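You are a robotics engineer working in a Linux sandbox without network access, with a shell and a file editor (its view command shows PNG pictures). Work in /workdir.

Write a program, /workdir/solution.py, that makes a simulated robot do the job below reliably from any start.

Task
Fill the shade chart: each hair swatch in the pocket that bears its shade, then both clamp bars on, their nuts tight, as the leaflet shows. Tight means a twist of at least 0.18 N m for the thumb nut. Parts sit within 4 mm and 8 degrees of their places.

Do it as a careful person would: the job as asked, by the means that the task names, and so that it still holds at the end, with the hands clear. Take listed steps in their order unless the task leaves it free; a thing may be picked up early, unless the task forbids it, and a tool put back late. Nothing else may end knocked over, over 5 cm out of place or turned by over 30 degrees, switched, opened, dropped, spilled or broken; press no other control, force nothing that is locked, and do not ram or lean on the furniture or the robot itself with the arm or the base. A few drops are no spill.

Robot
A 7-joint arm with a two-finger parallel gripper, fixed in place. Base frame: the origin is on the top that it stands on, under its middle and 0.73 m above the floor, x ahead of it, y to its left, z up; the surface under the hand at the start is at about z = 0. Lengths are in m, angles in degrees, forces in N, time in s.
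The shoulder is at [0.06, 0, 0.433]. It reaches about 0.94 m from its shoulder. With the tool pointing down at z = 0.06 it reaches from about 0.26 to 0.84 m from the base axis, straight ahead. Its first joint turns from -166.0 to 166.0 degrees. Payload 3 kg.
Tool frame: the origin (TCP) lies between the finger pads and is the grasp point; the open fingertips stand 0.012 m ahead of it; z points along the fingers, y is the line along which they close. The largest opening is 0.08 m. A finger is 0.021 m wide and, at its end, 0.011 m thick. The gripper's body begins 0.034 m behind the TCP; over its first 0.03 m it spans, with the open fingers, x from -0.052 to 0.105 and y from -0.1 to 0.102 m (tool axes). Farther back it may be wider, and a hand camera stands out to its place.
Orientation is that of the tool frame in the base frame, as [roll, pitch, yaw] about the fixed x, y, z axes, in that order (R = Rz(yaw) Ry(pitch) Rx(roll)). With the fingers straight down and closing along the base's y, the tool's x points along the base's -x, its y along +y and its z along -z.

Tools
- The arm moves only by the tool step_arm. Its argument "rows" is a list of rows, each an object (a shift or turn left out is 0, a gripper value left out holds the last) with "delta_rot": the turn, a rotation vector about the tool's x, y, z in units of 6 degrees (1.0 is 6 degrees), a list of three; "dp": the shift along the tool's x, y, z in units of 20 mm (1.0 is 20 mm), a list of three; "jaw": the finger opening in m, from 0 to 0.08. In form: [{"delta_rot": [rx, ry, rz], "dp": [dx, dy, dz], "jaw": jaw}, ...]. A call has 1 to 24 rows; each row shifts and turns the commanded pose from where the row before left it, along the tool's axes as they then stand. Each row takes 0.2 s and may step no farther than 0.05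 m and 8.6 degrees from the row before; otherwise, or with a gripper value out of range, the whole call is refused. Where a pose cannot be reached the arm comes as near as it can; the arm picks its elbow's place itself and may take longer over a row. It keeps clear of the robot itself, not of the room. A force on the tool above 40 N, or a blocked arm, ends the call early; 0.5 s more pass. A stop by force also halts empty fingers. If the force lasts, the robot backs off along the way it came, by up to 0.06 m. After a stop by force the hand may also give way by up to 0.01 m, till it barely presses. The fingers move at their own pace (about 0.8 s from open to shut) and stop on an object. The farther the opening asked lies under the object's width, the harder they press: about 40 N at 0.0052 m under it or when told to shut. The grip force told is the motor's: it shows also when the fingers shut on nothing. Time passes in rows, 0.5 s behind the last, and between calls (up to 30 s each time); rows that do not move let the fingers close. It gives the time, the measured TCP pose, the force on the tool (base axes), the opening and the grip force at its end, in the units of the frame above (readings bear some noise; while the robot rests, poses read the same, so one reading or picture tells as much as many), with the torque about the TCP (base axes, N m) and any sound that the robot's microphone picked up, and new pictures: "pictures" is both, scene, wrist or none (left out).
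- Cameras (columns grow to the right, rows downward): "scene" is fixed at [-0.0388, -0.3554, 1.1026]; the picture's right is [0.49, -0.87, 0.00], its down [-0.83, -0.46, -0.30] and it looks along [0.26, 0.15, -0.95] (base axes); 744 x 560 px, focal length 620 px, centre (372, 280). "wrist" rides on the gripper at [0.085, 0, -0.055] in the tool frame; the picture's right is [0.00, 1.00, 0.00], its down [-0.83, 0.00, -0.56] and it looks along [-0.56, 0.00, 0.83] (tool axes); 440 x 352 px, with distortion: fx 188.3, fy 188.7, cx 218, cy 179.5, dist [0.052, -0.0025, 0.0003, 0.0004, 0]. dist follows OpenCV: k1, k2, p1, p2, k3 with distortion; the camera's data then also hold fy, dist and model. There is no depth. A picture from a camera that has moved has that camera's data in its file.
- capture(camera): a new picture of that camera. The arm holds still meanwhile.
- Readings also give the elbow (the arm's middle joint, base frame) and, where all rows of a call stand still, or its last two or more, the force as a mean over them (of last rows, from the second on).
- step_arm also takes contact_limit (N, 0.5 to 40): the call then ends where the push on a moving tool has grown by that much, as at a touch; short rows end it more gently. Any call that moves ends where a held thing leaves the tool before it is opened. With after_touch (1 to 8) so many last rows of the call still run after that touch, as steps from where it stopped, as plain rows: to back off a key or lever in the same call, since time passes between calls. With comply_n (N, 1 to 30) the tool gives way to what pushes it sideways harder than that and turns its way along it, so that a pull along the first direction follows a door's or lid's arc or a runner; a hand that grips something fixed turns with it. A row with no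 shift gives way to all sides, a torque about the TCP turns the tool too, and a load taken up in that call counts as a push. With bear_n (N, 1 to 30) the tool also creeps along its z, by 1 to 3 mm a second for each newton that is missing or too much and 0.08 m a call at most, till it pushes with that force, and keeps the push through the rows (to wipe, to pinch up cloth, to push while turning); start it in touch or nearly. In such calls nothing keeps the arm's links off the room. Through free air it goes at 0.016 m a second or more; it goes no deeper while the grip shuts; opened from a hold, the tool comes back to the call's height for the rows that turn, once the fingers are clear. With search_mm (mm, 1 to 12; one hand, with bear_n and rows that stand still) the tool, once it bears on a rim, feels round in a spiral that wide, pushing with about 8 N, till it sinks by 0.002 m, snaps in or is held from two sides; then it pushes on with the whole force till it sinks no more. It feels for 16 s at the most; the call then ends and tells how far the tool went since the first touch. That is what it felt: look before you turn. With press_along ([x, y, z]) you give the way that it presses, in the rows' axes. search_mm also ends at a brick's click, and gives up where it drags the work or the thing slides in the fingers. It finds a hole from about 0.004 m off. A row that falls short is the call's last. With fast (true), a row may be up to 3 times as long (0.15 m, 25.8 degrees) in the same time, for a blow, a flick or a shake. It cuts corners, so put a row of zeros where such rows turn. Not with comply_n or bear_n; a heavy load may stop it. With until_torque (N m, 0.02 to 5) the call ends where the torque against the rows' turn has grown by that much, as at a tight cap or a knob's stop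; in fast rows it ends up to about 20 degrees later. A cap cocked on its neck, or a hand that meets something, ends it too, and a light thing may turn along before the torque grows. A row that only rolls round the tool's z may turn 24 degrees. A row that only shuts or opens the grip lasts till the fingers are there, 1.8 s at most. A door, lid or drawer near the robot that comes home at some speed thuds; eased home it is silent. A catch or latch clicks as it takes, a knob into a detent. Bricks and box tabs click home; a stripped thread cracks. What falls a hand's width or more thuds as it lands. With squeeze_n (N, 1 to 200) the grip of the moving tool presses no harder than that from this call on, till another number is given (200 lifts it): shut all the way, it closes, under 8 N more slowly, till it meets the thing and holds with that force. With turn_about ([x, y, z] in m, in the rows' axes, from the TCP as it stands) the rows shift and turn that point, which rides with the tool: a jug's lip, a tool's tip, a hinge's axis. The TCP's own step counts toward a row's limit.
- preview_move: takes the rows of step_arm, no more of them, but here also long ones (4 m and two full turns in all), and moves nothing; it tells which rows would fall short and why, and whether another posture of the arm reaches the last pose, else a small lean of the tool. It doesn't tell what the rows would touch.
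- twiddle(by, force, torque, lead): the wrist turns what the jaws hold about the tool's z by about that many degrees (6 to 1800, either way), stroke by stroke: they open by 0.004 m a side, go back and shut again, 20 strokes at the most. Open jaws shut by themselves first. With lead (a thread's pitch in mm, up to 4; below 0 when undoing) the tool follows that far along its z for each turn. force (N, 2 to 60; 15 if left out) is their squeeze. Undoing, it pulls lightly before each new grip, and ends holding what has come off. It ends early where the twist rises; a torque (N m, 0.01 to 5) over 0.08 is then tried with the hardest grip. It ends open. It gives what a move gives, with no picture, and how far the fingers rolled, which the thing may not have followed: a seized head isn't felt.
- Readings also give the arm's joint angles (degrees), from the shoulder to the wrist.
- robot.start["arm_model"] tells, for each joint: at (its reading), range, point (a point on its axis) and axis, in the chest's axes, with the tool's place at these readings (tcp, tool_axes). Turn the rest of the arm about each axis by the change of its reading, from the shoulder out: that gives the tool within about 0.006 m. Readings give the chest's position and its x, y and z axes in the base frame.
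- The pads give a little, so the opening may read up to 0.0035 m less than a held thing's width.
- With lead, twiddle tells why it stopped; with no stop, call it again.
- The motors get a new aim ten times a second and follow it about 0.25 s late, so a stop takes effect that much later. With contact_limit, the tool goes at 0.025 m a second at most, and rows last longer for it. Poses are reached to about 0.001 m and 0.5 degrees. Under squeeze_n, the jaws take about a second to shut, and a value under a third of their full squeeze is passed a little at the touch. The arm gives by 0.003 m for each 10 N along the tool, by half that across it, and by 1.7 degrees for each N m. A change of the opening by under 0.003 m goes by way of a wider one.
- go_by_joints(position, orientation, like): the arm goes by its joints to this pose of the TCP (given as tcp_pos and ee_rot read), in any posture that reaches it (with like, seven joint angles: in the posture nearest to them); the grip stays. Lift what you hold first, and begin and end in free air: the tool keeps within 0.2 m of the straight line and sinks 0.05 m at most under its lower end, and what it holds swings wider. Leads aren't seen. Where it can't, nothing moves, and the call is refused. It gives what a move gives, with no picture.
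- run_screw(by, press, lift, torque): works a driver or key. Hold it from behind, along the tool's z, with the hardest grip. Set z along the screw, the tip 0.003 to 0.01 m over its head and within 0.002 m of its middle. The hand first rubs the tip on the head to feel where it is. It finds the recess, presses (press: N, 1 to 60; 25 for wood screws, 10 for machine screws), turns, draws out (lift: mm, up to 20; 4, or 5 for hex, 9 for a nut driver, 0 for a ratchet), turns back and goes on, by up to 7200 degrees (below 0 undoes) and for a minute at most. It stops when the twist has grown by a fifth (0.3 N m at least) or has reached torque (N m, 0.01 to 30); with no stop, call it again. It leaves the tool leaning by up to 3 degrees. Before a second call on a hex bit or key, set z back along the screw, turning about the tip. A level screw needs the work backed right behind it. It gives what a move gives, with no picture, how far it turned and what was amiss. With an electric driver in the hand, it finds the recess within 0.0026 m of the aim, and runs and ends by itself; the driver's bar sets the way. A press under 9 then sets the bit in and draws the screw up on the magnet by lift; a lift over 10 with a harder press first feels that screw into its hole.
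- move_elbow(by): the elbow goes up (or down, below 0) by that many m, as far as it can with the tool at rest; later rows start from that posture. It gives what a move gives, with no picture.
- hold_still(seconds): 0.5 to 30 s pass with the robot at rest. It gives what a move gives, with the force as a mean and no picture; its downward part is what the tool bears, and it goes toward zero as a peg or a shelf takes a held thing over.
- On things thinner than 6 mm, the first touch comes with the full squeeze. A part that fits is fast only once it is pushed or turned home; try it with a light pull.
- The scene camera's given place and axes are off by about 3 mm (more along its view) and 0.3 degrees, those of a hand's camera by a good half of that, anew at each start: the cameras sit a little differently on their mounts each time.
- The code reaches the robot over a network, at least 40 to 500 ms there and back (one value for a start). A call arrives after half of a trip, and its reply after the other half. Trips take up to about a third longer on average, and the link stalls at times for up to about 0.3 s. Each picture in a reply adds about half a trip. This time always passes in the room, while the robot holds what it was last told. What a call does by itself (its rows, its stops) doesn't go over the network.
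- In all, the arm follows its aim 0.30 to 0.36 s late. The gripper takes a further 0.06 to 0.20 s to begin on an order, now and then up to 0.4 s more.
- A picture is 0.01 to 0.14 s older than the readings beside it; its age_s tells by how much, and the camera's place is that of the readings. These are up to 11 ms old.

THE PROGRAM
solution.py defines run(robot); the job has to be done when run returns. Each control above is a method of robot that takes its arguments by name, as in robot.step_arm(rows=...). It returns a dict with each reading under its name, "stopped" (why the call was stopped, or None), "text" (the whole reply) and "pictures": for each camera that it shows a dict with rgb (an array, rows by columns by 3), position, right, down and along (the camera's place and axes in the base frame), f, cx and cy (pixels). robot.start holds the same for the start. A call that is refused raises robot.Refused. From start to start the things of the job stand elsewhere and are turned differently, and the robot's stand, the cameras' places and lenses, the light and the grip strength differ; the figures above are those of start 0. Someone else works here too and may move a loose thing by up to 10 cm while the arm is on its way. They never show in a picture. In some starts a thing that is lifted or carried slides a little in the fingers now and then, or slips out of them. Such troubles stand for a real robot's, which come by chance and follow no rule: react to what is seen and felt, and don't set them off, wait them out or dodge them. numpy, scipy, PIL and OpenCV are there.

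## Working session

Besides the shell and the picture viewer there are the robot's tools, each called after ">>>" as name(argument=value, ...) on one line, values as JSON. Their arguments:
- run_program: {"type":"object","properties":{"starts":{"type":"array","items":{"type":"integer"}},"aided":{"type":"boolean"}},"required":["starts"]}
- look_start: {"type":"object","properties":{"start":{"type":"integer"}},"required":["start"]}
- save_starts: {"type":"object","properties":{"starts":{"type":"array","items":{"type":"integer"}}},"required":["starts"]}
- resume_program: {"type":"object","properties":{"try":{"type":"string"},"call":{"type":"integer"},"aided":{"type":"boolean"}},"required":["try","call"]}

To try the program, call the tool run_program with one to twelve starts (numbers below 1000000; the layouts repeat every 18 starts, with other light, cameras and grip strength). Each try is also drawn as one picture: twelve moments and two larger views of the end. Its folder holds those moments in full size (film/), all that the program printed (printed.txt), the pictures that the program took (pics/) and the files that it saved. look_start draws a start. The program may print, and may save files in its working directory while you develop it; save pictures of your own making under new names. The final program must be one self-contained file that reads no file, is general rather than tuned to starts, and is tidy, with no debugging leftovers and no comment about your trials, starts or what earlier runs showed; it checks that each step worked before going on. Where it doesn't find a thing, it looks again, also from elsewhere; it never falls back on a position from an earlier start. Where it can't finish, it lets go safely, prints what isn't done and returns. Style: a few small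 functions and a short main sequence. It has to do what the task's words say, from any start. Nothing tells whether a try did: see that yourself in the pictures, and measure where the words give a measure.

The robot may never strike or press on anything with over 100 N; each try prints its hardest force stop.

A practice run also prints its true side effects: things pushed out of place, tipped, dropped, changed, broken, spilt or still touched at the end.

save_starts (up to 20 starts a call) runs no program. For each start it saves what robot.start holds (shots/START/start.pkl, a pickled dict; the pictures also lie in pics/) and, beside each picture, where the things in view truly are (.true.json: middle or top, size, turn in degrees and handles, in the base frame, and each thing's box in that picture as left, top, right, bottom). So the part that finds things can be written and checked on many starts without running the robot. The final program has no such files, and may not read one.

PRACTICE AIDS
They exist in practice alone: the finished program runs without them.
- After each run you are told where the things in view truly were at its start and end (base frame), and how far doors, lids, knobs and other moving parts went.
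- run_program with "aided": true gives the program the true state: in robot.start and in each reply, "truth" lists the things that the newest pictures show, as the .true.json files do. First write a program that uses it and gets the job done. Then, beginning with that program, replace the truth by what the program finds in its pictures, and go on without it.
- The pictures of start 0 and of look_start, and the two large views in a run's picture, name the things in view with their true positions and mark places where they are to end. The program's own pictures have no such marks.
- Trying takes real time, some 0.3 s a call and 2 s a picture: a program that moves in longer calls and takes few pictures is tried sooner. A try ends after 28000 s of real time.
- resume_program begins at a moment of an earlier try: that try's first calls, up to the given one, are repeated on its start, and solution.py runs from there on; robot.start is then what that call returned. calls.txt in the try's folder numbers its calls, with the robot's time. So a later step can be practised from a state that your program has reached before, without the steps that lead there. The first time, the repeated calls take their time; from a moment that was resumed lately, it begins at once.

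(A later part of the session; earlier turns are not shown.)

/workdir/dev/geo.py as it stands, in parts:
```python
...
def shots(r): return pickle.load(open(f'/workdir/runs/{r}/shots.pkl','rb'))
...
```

View /workdir/start0/pics/000_scene.png

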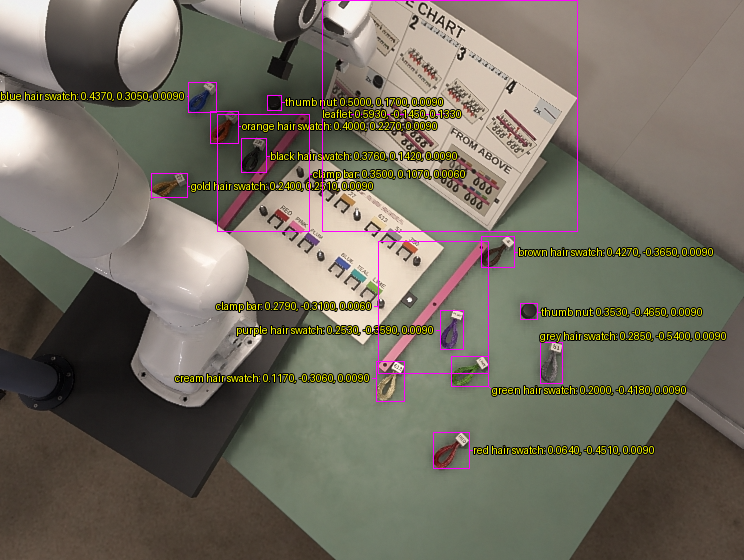

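```bash
cd /workdir/dev; cat show.py; ls ../runs ../runs/005_start0 ../runs/005_start0/pics; cat ../runs/005_start0/printed.txt | cut -c1-220 | head -70; python -c "
import geo
s=geo.shots('009_start0')[0]
print({k:(v if k not in ('pictures','truth') else None) for k,v in s.items()})
print(s['truth'][:2])
"
```

```text
import sys,pickle,cv2,numpy as np
from geo import save
def sheet(ims,cols,scale,name='s'):
    ims=[cv2.resize(i,None,fx=scale,fy=scale,interpolation=cv2.INTER_CUBIC) for i in ims]
    H=max(i.shape[0] for i in ims);W=max(i.shape[1] for i in ims)
    ims=[cv2.copyMakeBorder(i,0,H-i.shape[0],0,W-i.shape[1],0) for i in ims]
    while len(ims)%cols: ims.append(ims[0]*0)
    save(name,np.vstack([np.hstack(ims[i:i+cols]) for i in range(0,len(ims),cols)]))
if __name__=='__main__':
    S=pickle.load(open(f'/workdir/runs/{sys.argv[1]}/shots.pkl','rb'))
    idx=[int(i) for i in sys.argv[2].split(',')]
    sheet([S[i]['pictures']['wrist']['rgb'] for i in idx],int(sys.argv[3]),float(sys.argv[4]),sys.argv[5] if len(sys.argv)>5 else 's')
../runs:
002_start9
003_start0
004_start0
005_start0
006_start0
007_start0
007_start1
007_start2
007_start3
007_start4
007_start5
007_start6
007_start7
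007_start8
008_start10
008_start11
008_start12
008_start13
008_start14
008_start15
008_start16
008_start17
008_start9
009_start0
009_start12
009_start15
009_start16
009_start17
009_start2
009_start3
009_start8
009_start9
010_start16
010_start8

../runs/005_start0:
calls.txt
film
film.png
pics
printed.txt
shots.pkl
solution.py

../runs/005_start0/pics:
000_scene.json
000_scene.png
000_wrist.json
000_wrist.png
010_wrist.json
010_wrist.png
015_wrist.json
015_wrist.png
016_wrist.json
016_wrist.png
017_wrist.json
017_wrist.png
025_wrist.json
025_wrist.png
026_wrist.json
026_wrist.png
028_wrist.json
028_wrist.png
029_scene.json
029_scene.png
029_wrist.json
029_wrist.png
030_wrist.json
030_wrist.png
035_wrist.json
035_wrist.png
041_wrist.json
041_wrist.png
042_scene.json
042_scene.png
042_wrist.json
042_wrist.png
044_wrist.json
044_wrist.png
052_wrist.json
052_wrist.png
053_wrist.json
053_wrist.png
054_wrist.json
054_wrist.png
056_scene.json
056_scene.png
056_wrist.json
056_wrist.png
057_wrist.json
057_wrist.png
065_wrist.json
065_wrist.png
071_wrist.json
071_wrist.png
072_wrist.json
072_wrist.png
081_wrist.json
081_wrist.png
082_wrist.json
082_wrist.png
085_wrist.json
085_wrist.png
088_wrist.json
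088_wrist.png
091_wrist.json
091_wrist.png
go [ 0.4  -0.1   0.33] err [-1.   1.3 -1.2] [-0.3 -0.2  0.1] F [-0.5, 0.4, 0.2] gap 0.0799 None t 1.9 q [ -9 -26  -8 161  -4  44  -3]
go [ 0.3128 -0.5334  0.08  ] err [0.8 0.7 0.6] [-0.   0.2  0.1] F [-0.2, -0.5, -0.6] gap 0.0321 None t 5.4 q [-49  44 -14 113  22  25 -90]
go [ 0.3128 -0.5334  0.04  ] err [ 0.4 -0.3  0.6] [0.1 0.2 0.2] F [-0.1, -0.2, -0.4] gap 0.0321 None t 6.6 q [-51  50 -12 110  23  22 -91]
  fine [-0.4  0.3 -0.6] [-0.1 -0.2 -0.2]
  fine [-0.3 -0.2  0.3] [0.  0.3 0.3]
  fine [ 0.  -0.1  0.1] [-0.1 -0.2 -0.2]
  fine [-0.2 -0.1  0. ] [0.  0.3 0.4]
go [ 0.3128 -0.5334  0.022 ] err [-0.6  0.1 -0.5] [-0.3  0.3  0.2] F [-0.1, 0.1, 0.4] gap 0.0321 None t 13.8 q [-52  53 -11 108  23  22 -91]
  fine [ 0.6 -0.1  0.5] [ 0.3 -0.3 -0.2]
  fine [ 0.2  0.1 -0.1] [-0.1 -0.2 -0.2]
  fine [-0.9 -0.4  0. ] [0.  0.2 0.3]
  fine [-0.2  0.   0.1] [-0.   0.2 -0.2]
go [ 0.3128 -0.5334  0.022 ] err [ 0.3 -0.   0. ] [ 0.  -0.2  0.2] F [0.0, 0.4, 1.0] gap 0.017 None t 19.9 q [-52  53 -10 108  24  21 -92]
 [0.3131, -0.5334, 0.022] [0.0, 0.4, 1.0] [0.01, -0.02, 0.02] 0.017 39.4 19.9
go [ 0.3128 -0.5334  0.09  ] err [-2.4 -0.4 -1.5] [ 0.  -0.2  0.2] F [0.1, -0.2, -0.3] gap 0.017 None t 21.4 q [-50  43 -13 114  21  25 -90]
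go [ 0.347  -0.1765  0.09  ] err [-1.1 -2.1  1. ] [-0.2  0.1  0.1] F [0.0, 0.4, 0.0] gap 0.0165 None t 24.4 q [-28  25   7 158  46  -4 -58]
go [ 0.347  -0.1765  0.041 ] err [ 0.5 -1.8  1.2] [-0.2 -0.   0.1] F [0.0, 0.8, 0.6] gap 0.0165 None t 25.9 q [-38  37  15 153  44 -13 -59]
  fine [-0.5  1.8 -1.2] [ 0.2   0.   -0.09]
  fine [ 0.6 -0.8  0.3] [-0.2   0.3  -0.09]
  fine [-0.3  0.1  0.3] [ 0.2  -0.1  -0.09]
  fine [-0.1 -1.1  0.6] [ 0.2  -0.1  -0.09]
go [ 0.347  -0.1765  0.041 ] err [-0.4 -0.1 -0.3] [0.5 0.1 0.1] F [0.5, 0.1, 0.2] gap 0.0165 None t 32.7 q [-38  38  15 153  44 -14 -59]

stopped in row 6: the force on the tool changed by as much as was asked; the commanded pose now lies on the row's line, as far along as the tool got
go [ 0.347  -0.1765  0.03  ] err [-0.2 -0.5  2.1] [0.5 0.1 0.1] F [-0.4, 0.8, 0.7] gap 0.0165 stopped in row 6: the force on the tool changed by as much as was asked; the commanded pose now lies on the row's line, as far

stopped in row 6: the force on the tool changed by as much as was asked; the commanded pose now lies on the row's line, as far along as the tool got [0.3468, -0.177, 0.0321] [-0.4, 0.8, 0.7] [0.0, 0.0, 0.0] 0.0165 40.4 3
go [ 0.3468 -0.177   0.0321] err [-0.1  0.3 -0.2] [-0.3  0.1 -0.4] F [0.0, -0.6, -0.6] gap 0.0231 None t 37.1 q [-40  40  16 152  42 -14 -59]
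 [0.3467, -0.1767, 0.0319] [0.0, -0.6, -0.6] [-0.03, 0.0, -0.01] 0.0231 0.0 37.1
go [ 0.347  -0.1765  0.09  ] err [-0.1  0.7  0.1] [-0.3  0.  -0.3] F [0.0, 0.3, 0.3] gap 0.0231 None t 38.7 q [-29  25   8 158  45  -4 -57]
go [ 0.2797 -0.3089  0.09  ] err [-1.  -0.6 -2. ] [-0.2 -0.2 -0.4] F [-1.2, 0.1, 0.5] gap 0.0296 None t 40.9 q [-47  27   0 153  34   1 -72]
go [ 0.2797 -0.3089  0.03  ] err [-0.2  0.1 -2.2] [-0.  -0.1 -0.3] F [0.0, 0.6, 0.3] gap 0.0296 None t 42.5 q [-55  40   7 147  33  -8 -73]
  fine [ 0.2 -0.1  2.2] [0.  0.1 0.3]
  fine [ 0.1 -0.  -0.6] [0.  0.2 0.3]
  fine [ 0.1 -0.1 -0.5] [-0.   0.2 -0.2]
go [ 0.2797 -0.3089  0.014 ] err [ 0.1 -0.2  0.3] [-0.4  0.1  0.2] F [-0.9, 0.1, 1.4] gap 0.0298 None t 47.1 q [-56  42   7 145  33  -8 -73]
  fine [-0.1  0.2 -0.3] [ 0.4 -0.1 -0.2]
  fine [-0.1  0.2  0.2] [-0.5 -0.2 -0.2]
  fine [-1.1 -0.3  0.1] [ 0.1 -0.1  0.3]
  fine [ 0.1  0.1 -0.1] [ 0.1 -0.1 -0.2]
go [ 0.2797 -0.3089  0.014 ] err [-0.2  0.5  0.3] [ 0.3 -0.1  0.2] F [-2.2, -1.9, 0.0] gap 0.0153 None t 54.3 q [-56  42   8 146  33 -10 -72]
 [0.2795, -0.3084, 0.0143] [-2.2, -1.9, 0.0] [0.09, -0.18, -0.03] 0.0153 39.4 54.3
go [ 0.2797 -0.3089  0.09  ] err [-0.4  0.8 -0.6] [-0.1 -0.2  0.1] F [0.1, 0.5, -0.3] gap 0.0153 None t 55.9 q [-46  26  -1 153  37   1 -73]
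go [ 0.2615 -0.1853  0.09  ] err [-1.  -1.   0.9] [ 0.2 -0.3 -0. ] F [1.1, 0.0, -1.2] gap 0.0153 None t 58.4 q [-52  24  13 170  20 -15 -94]
go [ 0.3606 -0.1017  0.09  ] err [-2.1  0.1  1.1] [ 0.2 -0.1  0.2] F [0.2, 0.4, -0.5] gap 0.0153 None t 60.6 q [ -21   24    6  165   15   -9 -110]
go [ 0.3606 -0.1017  0.07  ] err [-2.7  0.4  1.4] [ 0.3 -0.1 -0.2] F [-0.1, -0.1, -1.5] gap 0.0153 None t 62.1 q [ -22   29    6  163   14  -12 -110]
  fine [ 2.7 -0.4 -1.4] [-0.3   0.1   0.21]
  fine [-1.5 -0.2 -0.3] [ 0.   -0.2  -0.19]
  fine [0.4 0.8 0.2] [ 0.   -0.1  -0.19]
  fine [-0.2 -0.7  0.7] [0.3  0.2  0.31]
go [ 0.3606 -0.1017  0.07  ] err [ 0.5 -0.   0.2] [ 0.4 -0.2  0.2] F [0.1, -0.2, -0.5] gap 0.0153 None t 68.9 q [ -22   29    6  162   14  -12 -110]

stopped in row 9: the force on the tool changed by as much as was asked; the commanded pose now lies on the row's line, as far along as the tool got
go [ 0.3606 -0.1017  0.04  ] err [ 0.2 -0.9 18.3] [ 0.4 -0.2  0.2] F [-0.1, -1.4, -1.0] gap 0.0153 stopped in row 9: the force on the tool changed by as much as was asked; the commanded pose now lies on the row's line, a

stopped in row 9: the force on the tool changed by as much as was asked; the commanded pose now lies on the row's line, as far along as the tool got [0.3608, -0.1026, 0.0583] [-0.1, -1.4, -1.0] [0.0, -0.02, 0.0] 0.0153 4
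go [ 0.3608 -0.1026  0.0583] err [0.9 0.5 0.2] [-0.   0.2  0.2] F [-0.1, -0.4, -0.9] gap 0.0252 None t 73.4 q [ -21   32    6  161   14  -13 -109]
 [0.3617, -0.1021, 0.0585] [-0.1, -0.4, -0.9] [0.0, -0.01, -0.05] 0.0252 0.0 73.4
go [ 0.3606 -0.1017  0.12  ] err [ 0.9  1.  -1.2] [-0.   0.1  0.2] F [0.0, -0.5, 0.3] gap 0.0252 None t 75.0 q [ -16   16    2  166   14   -3 -109]
go [ 0.3524 -0.4635  0.1   ] err [0.5 0.8 1.5] [-0.  -0.1 -0.2] F [-0.4, 0.1, 0.2] gap 0.0405 None t 78.9 q [-34  39 -21 123  33  24 -71]
go [ 0.3524 -0.4635  0.035 ] err [1.  0.6 0.6] [ 0.1 -0.1 -0.3] F [-0.4, 0.1, -0.3] gap 0.0405 None t 80.4 q [-38  48 -15 118  36  19 -74]
  fine [-1.  -0.6 -0.6] [-0.1  0.1  0.3]
  fine [0.5 0.2 0. ] [-0.1  0.1 -0.2]
  fine [-0.4  0.5  0. ] [ 0.3 -0.2 -0.2]
  fine [ 0.4 -0.9  0.2] [-0.4 -0.3  0.3]
go [ 0.3524 -0.4635  0.016 ] err [ 0.5 -0.6  0.4] [ 0.  -0.2  0.2] F [0.6, 1.0, -0.5] gap 0.0405 None t 87.8 q [-40  51 -13 116  37  17 -74]
  fine [-0.5  0.6 -0.4] [-0.   0.2 -0.2]
  fine [ 0.2 -0.4  0.3] [-0.   0.2 -0.2]
  fine [-0.6  0.7  0.4] [ 0.4 -0.1  0.3]
  fine [-0.1 -0.5 -0.8] [-0.3 -0.2  0.3]
{'stopped': None, 'text': "clock: 5.9\ntcp_pos: [0.1333, 0.4143, 0.3095]\nee_rot: [-180.0, -24.9, -100.2]\nwrist_force: [-0.1, -0.2, -0.3]\nft_torque: [-0.02, -0.02, 0.0]\nfinger_gap: 0.0002\ngripper_force: 30.1\njoint angles: [40.3, 3.4, 39.9, 131.9, -2.0, 70.4, 1.8]\nelbow: [0.0868, 0.091, 0.7475]\njoints allow a turn about the tool's z of: [110.0, -210.0]\nchest position: [0.0001, -0.0, 0.4329]\nchest axes: [[1.0, 0.0, 0.0], [0.0, 1.0, 0.0], [0.0, 0.0, 1.0]]", 'clock': 5.9, 'tcp_pos': [0.1333, 0.4143, 0.3095], 'ee_rot': [-180.0, -24.9, -100.2], 'wrist_force': [-0.1, -0.2, -0.3], 'ft_torque': [-0.02, -0.02, 0.0], 'finger_gap': 0.0002, 'gripper_force': 30.1, 'joint angles':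 [40.3, 3.4, 39.9, 131.9, -2.0, 70.4, 1.8], 'elbow': [0.0868, 0.091, 0.7475], "joints allow a turn about the tool's z of": [110.0, -210.0], 'chest position': [0.0001, -0.0, 0.4329], 'chest axes': [[1.0, 0.0, 0.0], [0.0, 1.0, 0.0], [0.0, 0.0, 1.0]], 'truth': None, 'pictures': None}
[{'name': 'black hair swatch', 'centre': [0.376, 0.142, 0.009], 'size': [0.028, 0.07, 0.018], 'yaw': -85.0, 'tilt': 0, 'foot_top_z': [0.0, 0.018]}, {'name': 'brown hair swatch', 'centre': [0.427, -0.365, 0.009], 'size': [0.028, 0.07, 0.018], 'yaw': -110.0, 'tilt': 0, 'foot_top_z': [0.0, 0.018]}]
```

```bash
cd /workdir/dev; python -c "
import geo,numpy as np
S=geo.shots('005_start0')
for i,s in enumerate(S): print(i,s['tcp_pos'],s['ee_rot'],s['finger_gap'],list(s['pictures']))
"; python show.py 005_start0 1,2,3,5,9,10,11,14,16 3 1.2 s1
```

```text
0 [0.3122, -0.5333, 0.0215] [179.7, -0.3, -169.2] 0.0321 ['wrist']
1 [0.3131, -0.5334, 0.022] [-180.0, 0.2, -169.2] 0.017 ['wrist']
2 [0.3104, -0.5338, 0.0885] [-180.0, 0.2, -169.2] 0.017 ['wrist']
3 [0.3459, -0.1786, 0.091] [179.8, -0.1, 169.6] 0.0165 ['wrist']
4 [0.3466, -0.1766, 0.0407] [-179.5, -0.1, 169.6] 0.0165 ['wrist']
5 [0.3468, -0.177, 0.0321] [-179.5, -0.1, 169.6] 0.0165 ['wrist']
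6 [0.3467, -0.1767, 0.0319] [179.7, -0.1, 170.1] 0.0231 ['wrist']
7 [0.3469, -0.1758, 0.0901] [179.7, 0.0, 170.0] 0.0231 ['scene', 'wrist']
8 [0.2787, -0.3095, 0.088] [179.8, 0.2, 170.4] 0.0296 ['wrist']
9 [0.2798, -0.3091, 0.0143] [179.6, -0.1, 169.8] 0.0298 ['wrist']
10 [0.2795, -0.3084, 0.0143] [-179.7, 0.1, 169.8] 0.0153 ['wrist']
11 [0.2793, -0.3081, 0.0894] [179.9, 0.2, 169.9] 0.0153 ['scene', 'wrist']
12 [0.3585, -0.1016, 0.0911] [-179.8, 0.1, -100.5] 0.0153 ['wrist']
13 [0.3611, -0.1017, 0.0702] [-179.6, 0.2, -100.5] 0.0153 ['wrist']
14 [0.3608, -0.1026, 0.0583] [-179.6, 0.2, -100.5] 0.0153 ['wrist']
15 [0.3617, -0.1021, 0.0585] [-180.0, -0.2, -100.5] 0.0252 ['wrist']
16 [0.3615, -0.1007, 0.1188] [-180.0, -0.1, -100.5] 0.0252 ['scene', 'wrist']
17 [0.3529, -0.4627, 0.1015] [-180.0, 0.1, 170.2] 0.0405 ['wrist']
18 [0.3529, -0.4641, 0.0164] [-180.0, 0.2, 169.8] 0.0405 ['wrist']
19 [0.3514, -0.4636, 0.0158] [180.0, 0.2, 169.8] 0.0248 ['wrist']
20 [0.3507, -0.4634, 0.0901] [180.0, 0.1, 169.8] 0.0248 ['wrist']
21 [0.3599, -0.102, 0.0714] [179.9, 0.1, 169.7] 0.0248 ['wrist']
22 [0.3604, -0.1015, 0.0682] [179.9, 0.1, 169.7] 0.0248 ['wrist']
23 [0.3597, -0.1027, 0.0662] [-179.6, 0.2, -10.3] 0.0389 ['wrist']
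24 [0.3603, -0.1028, 0.0638] [-179.8, -0.5, -11.1] 0.0396 ['wrist']
25 [0.3597, -0.1025, 0.0618] [179.5, -0.4, -11.0] 0.0385 ['wrist']
```

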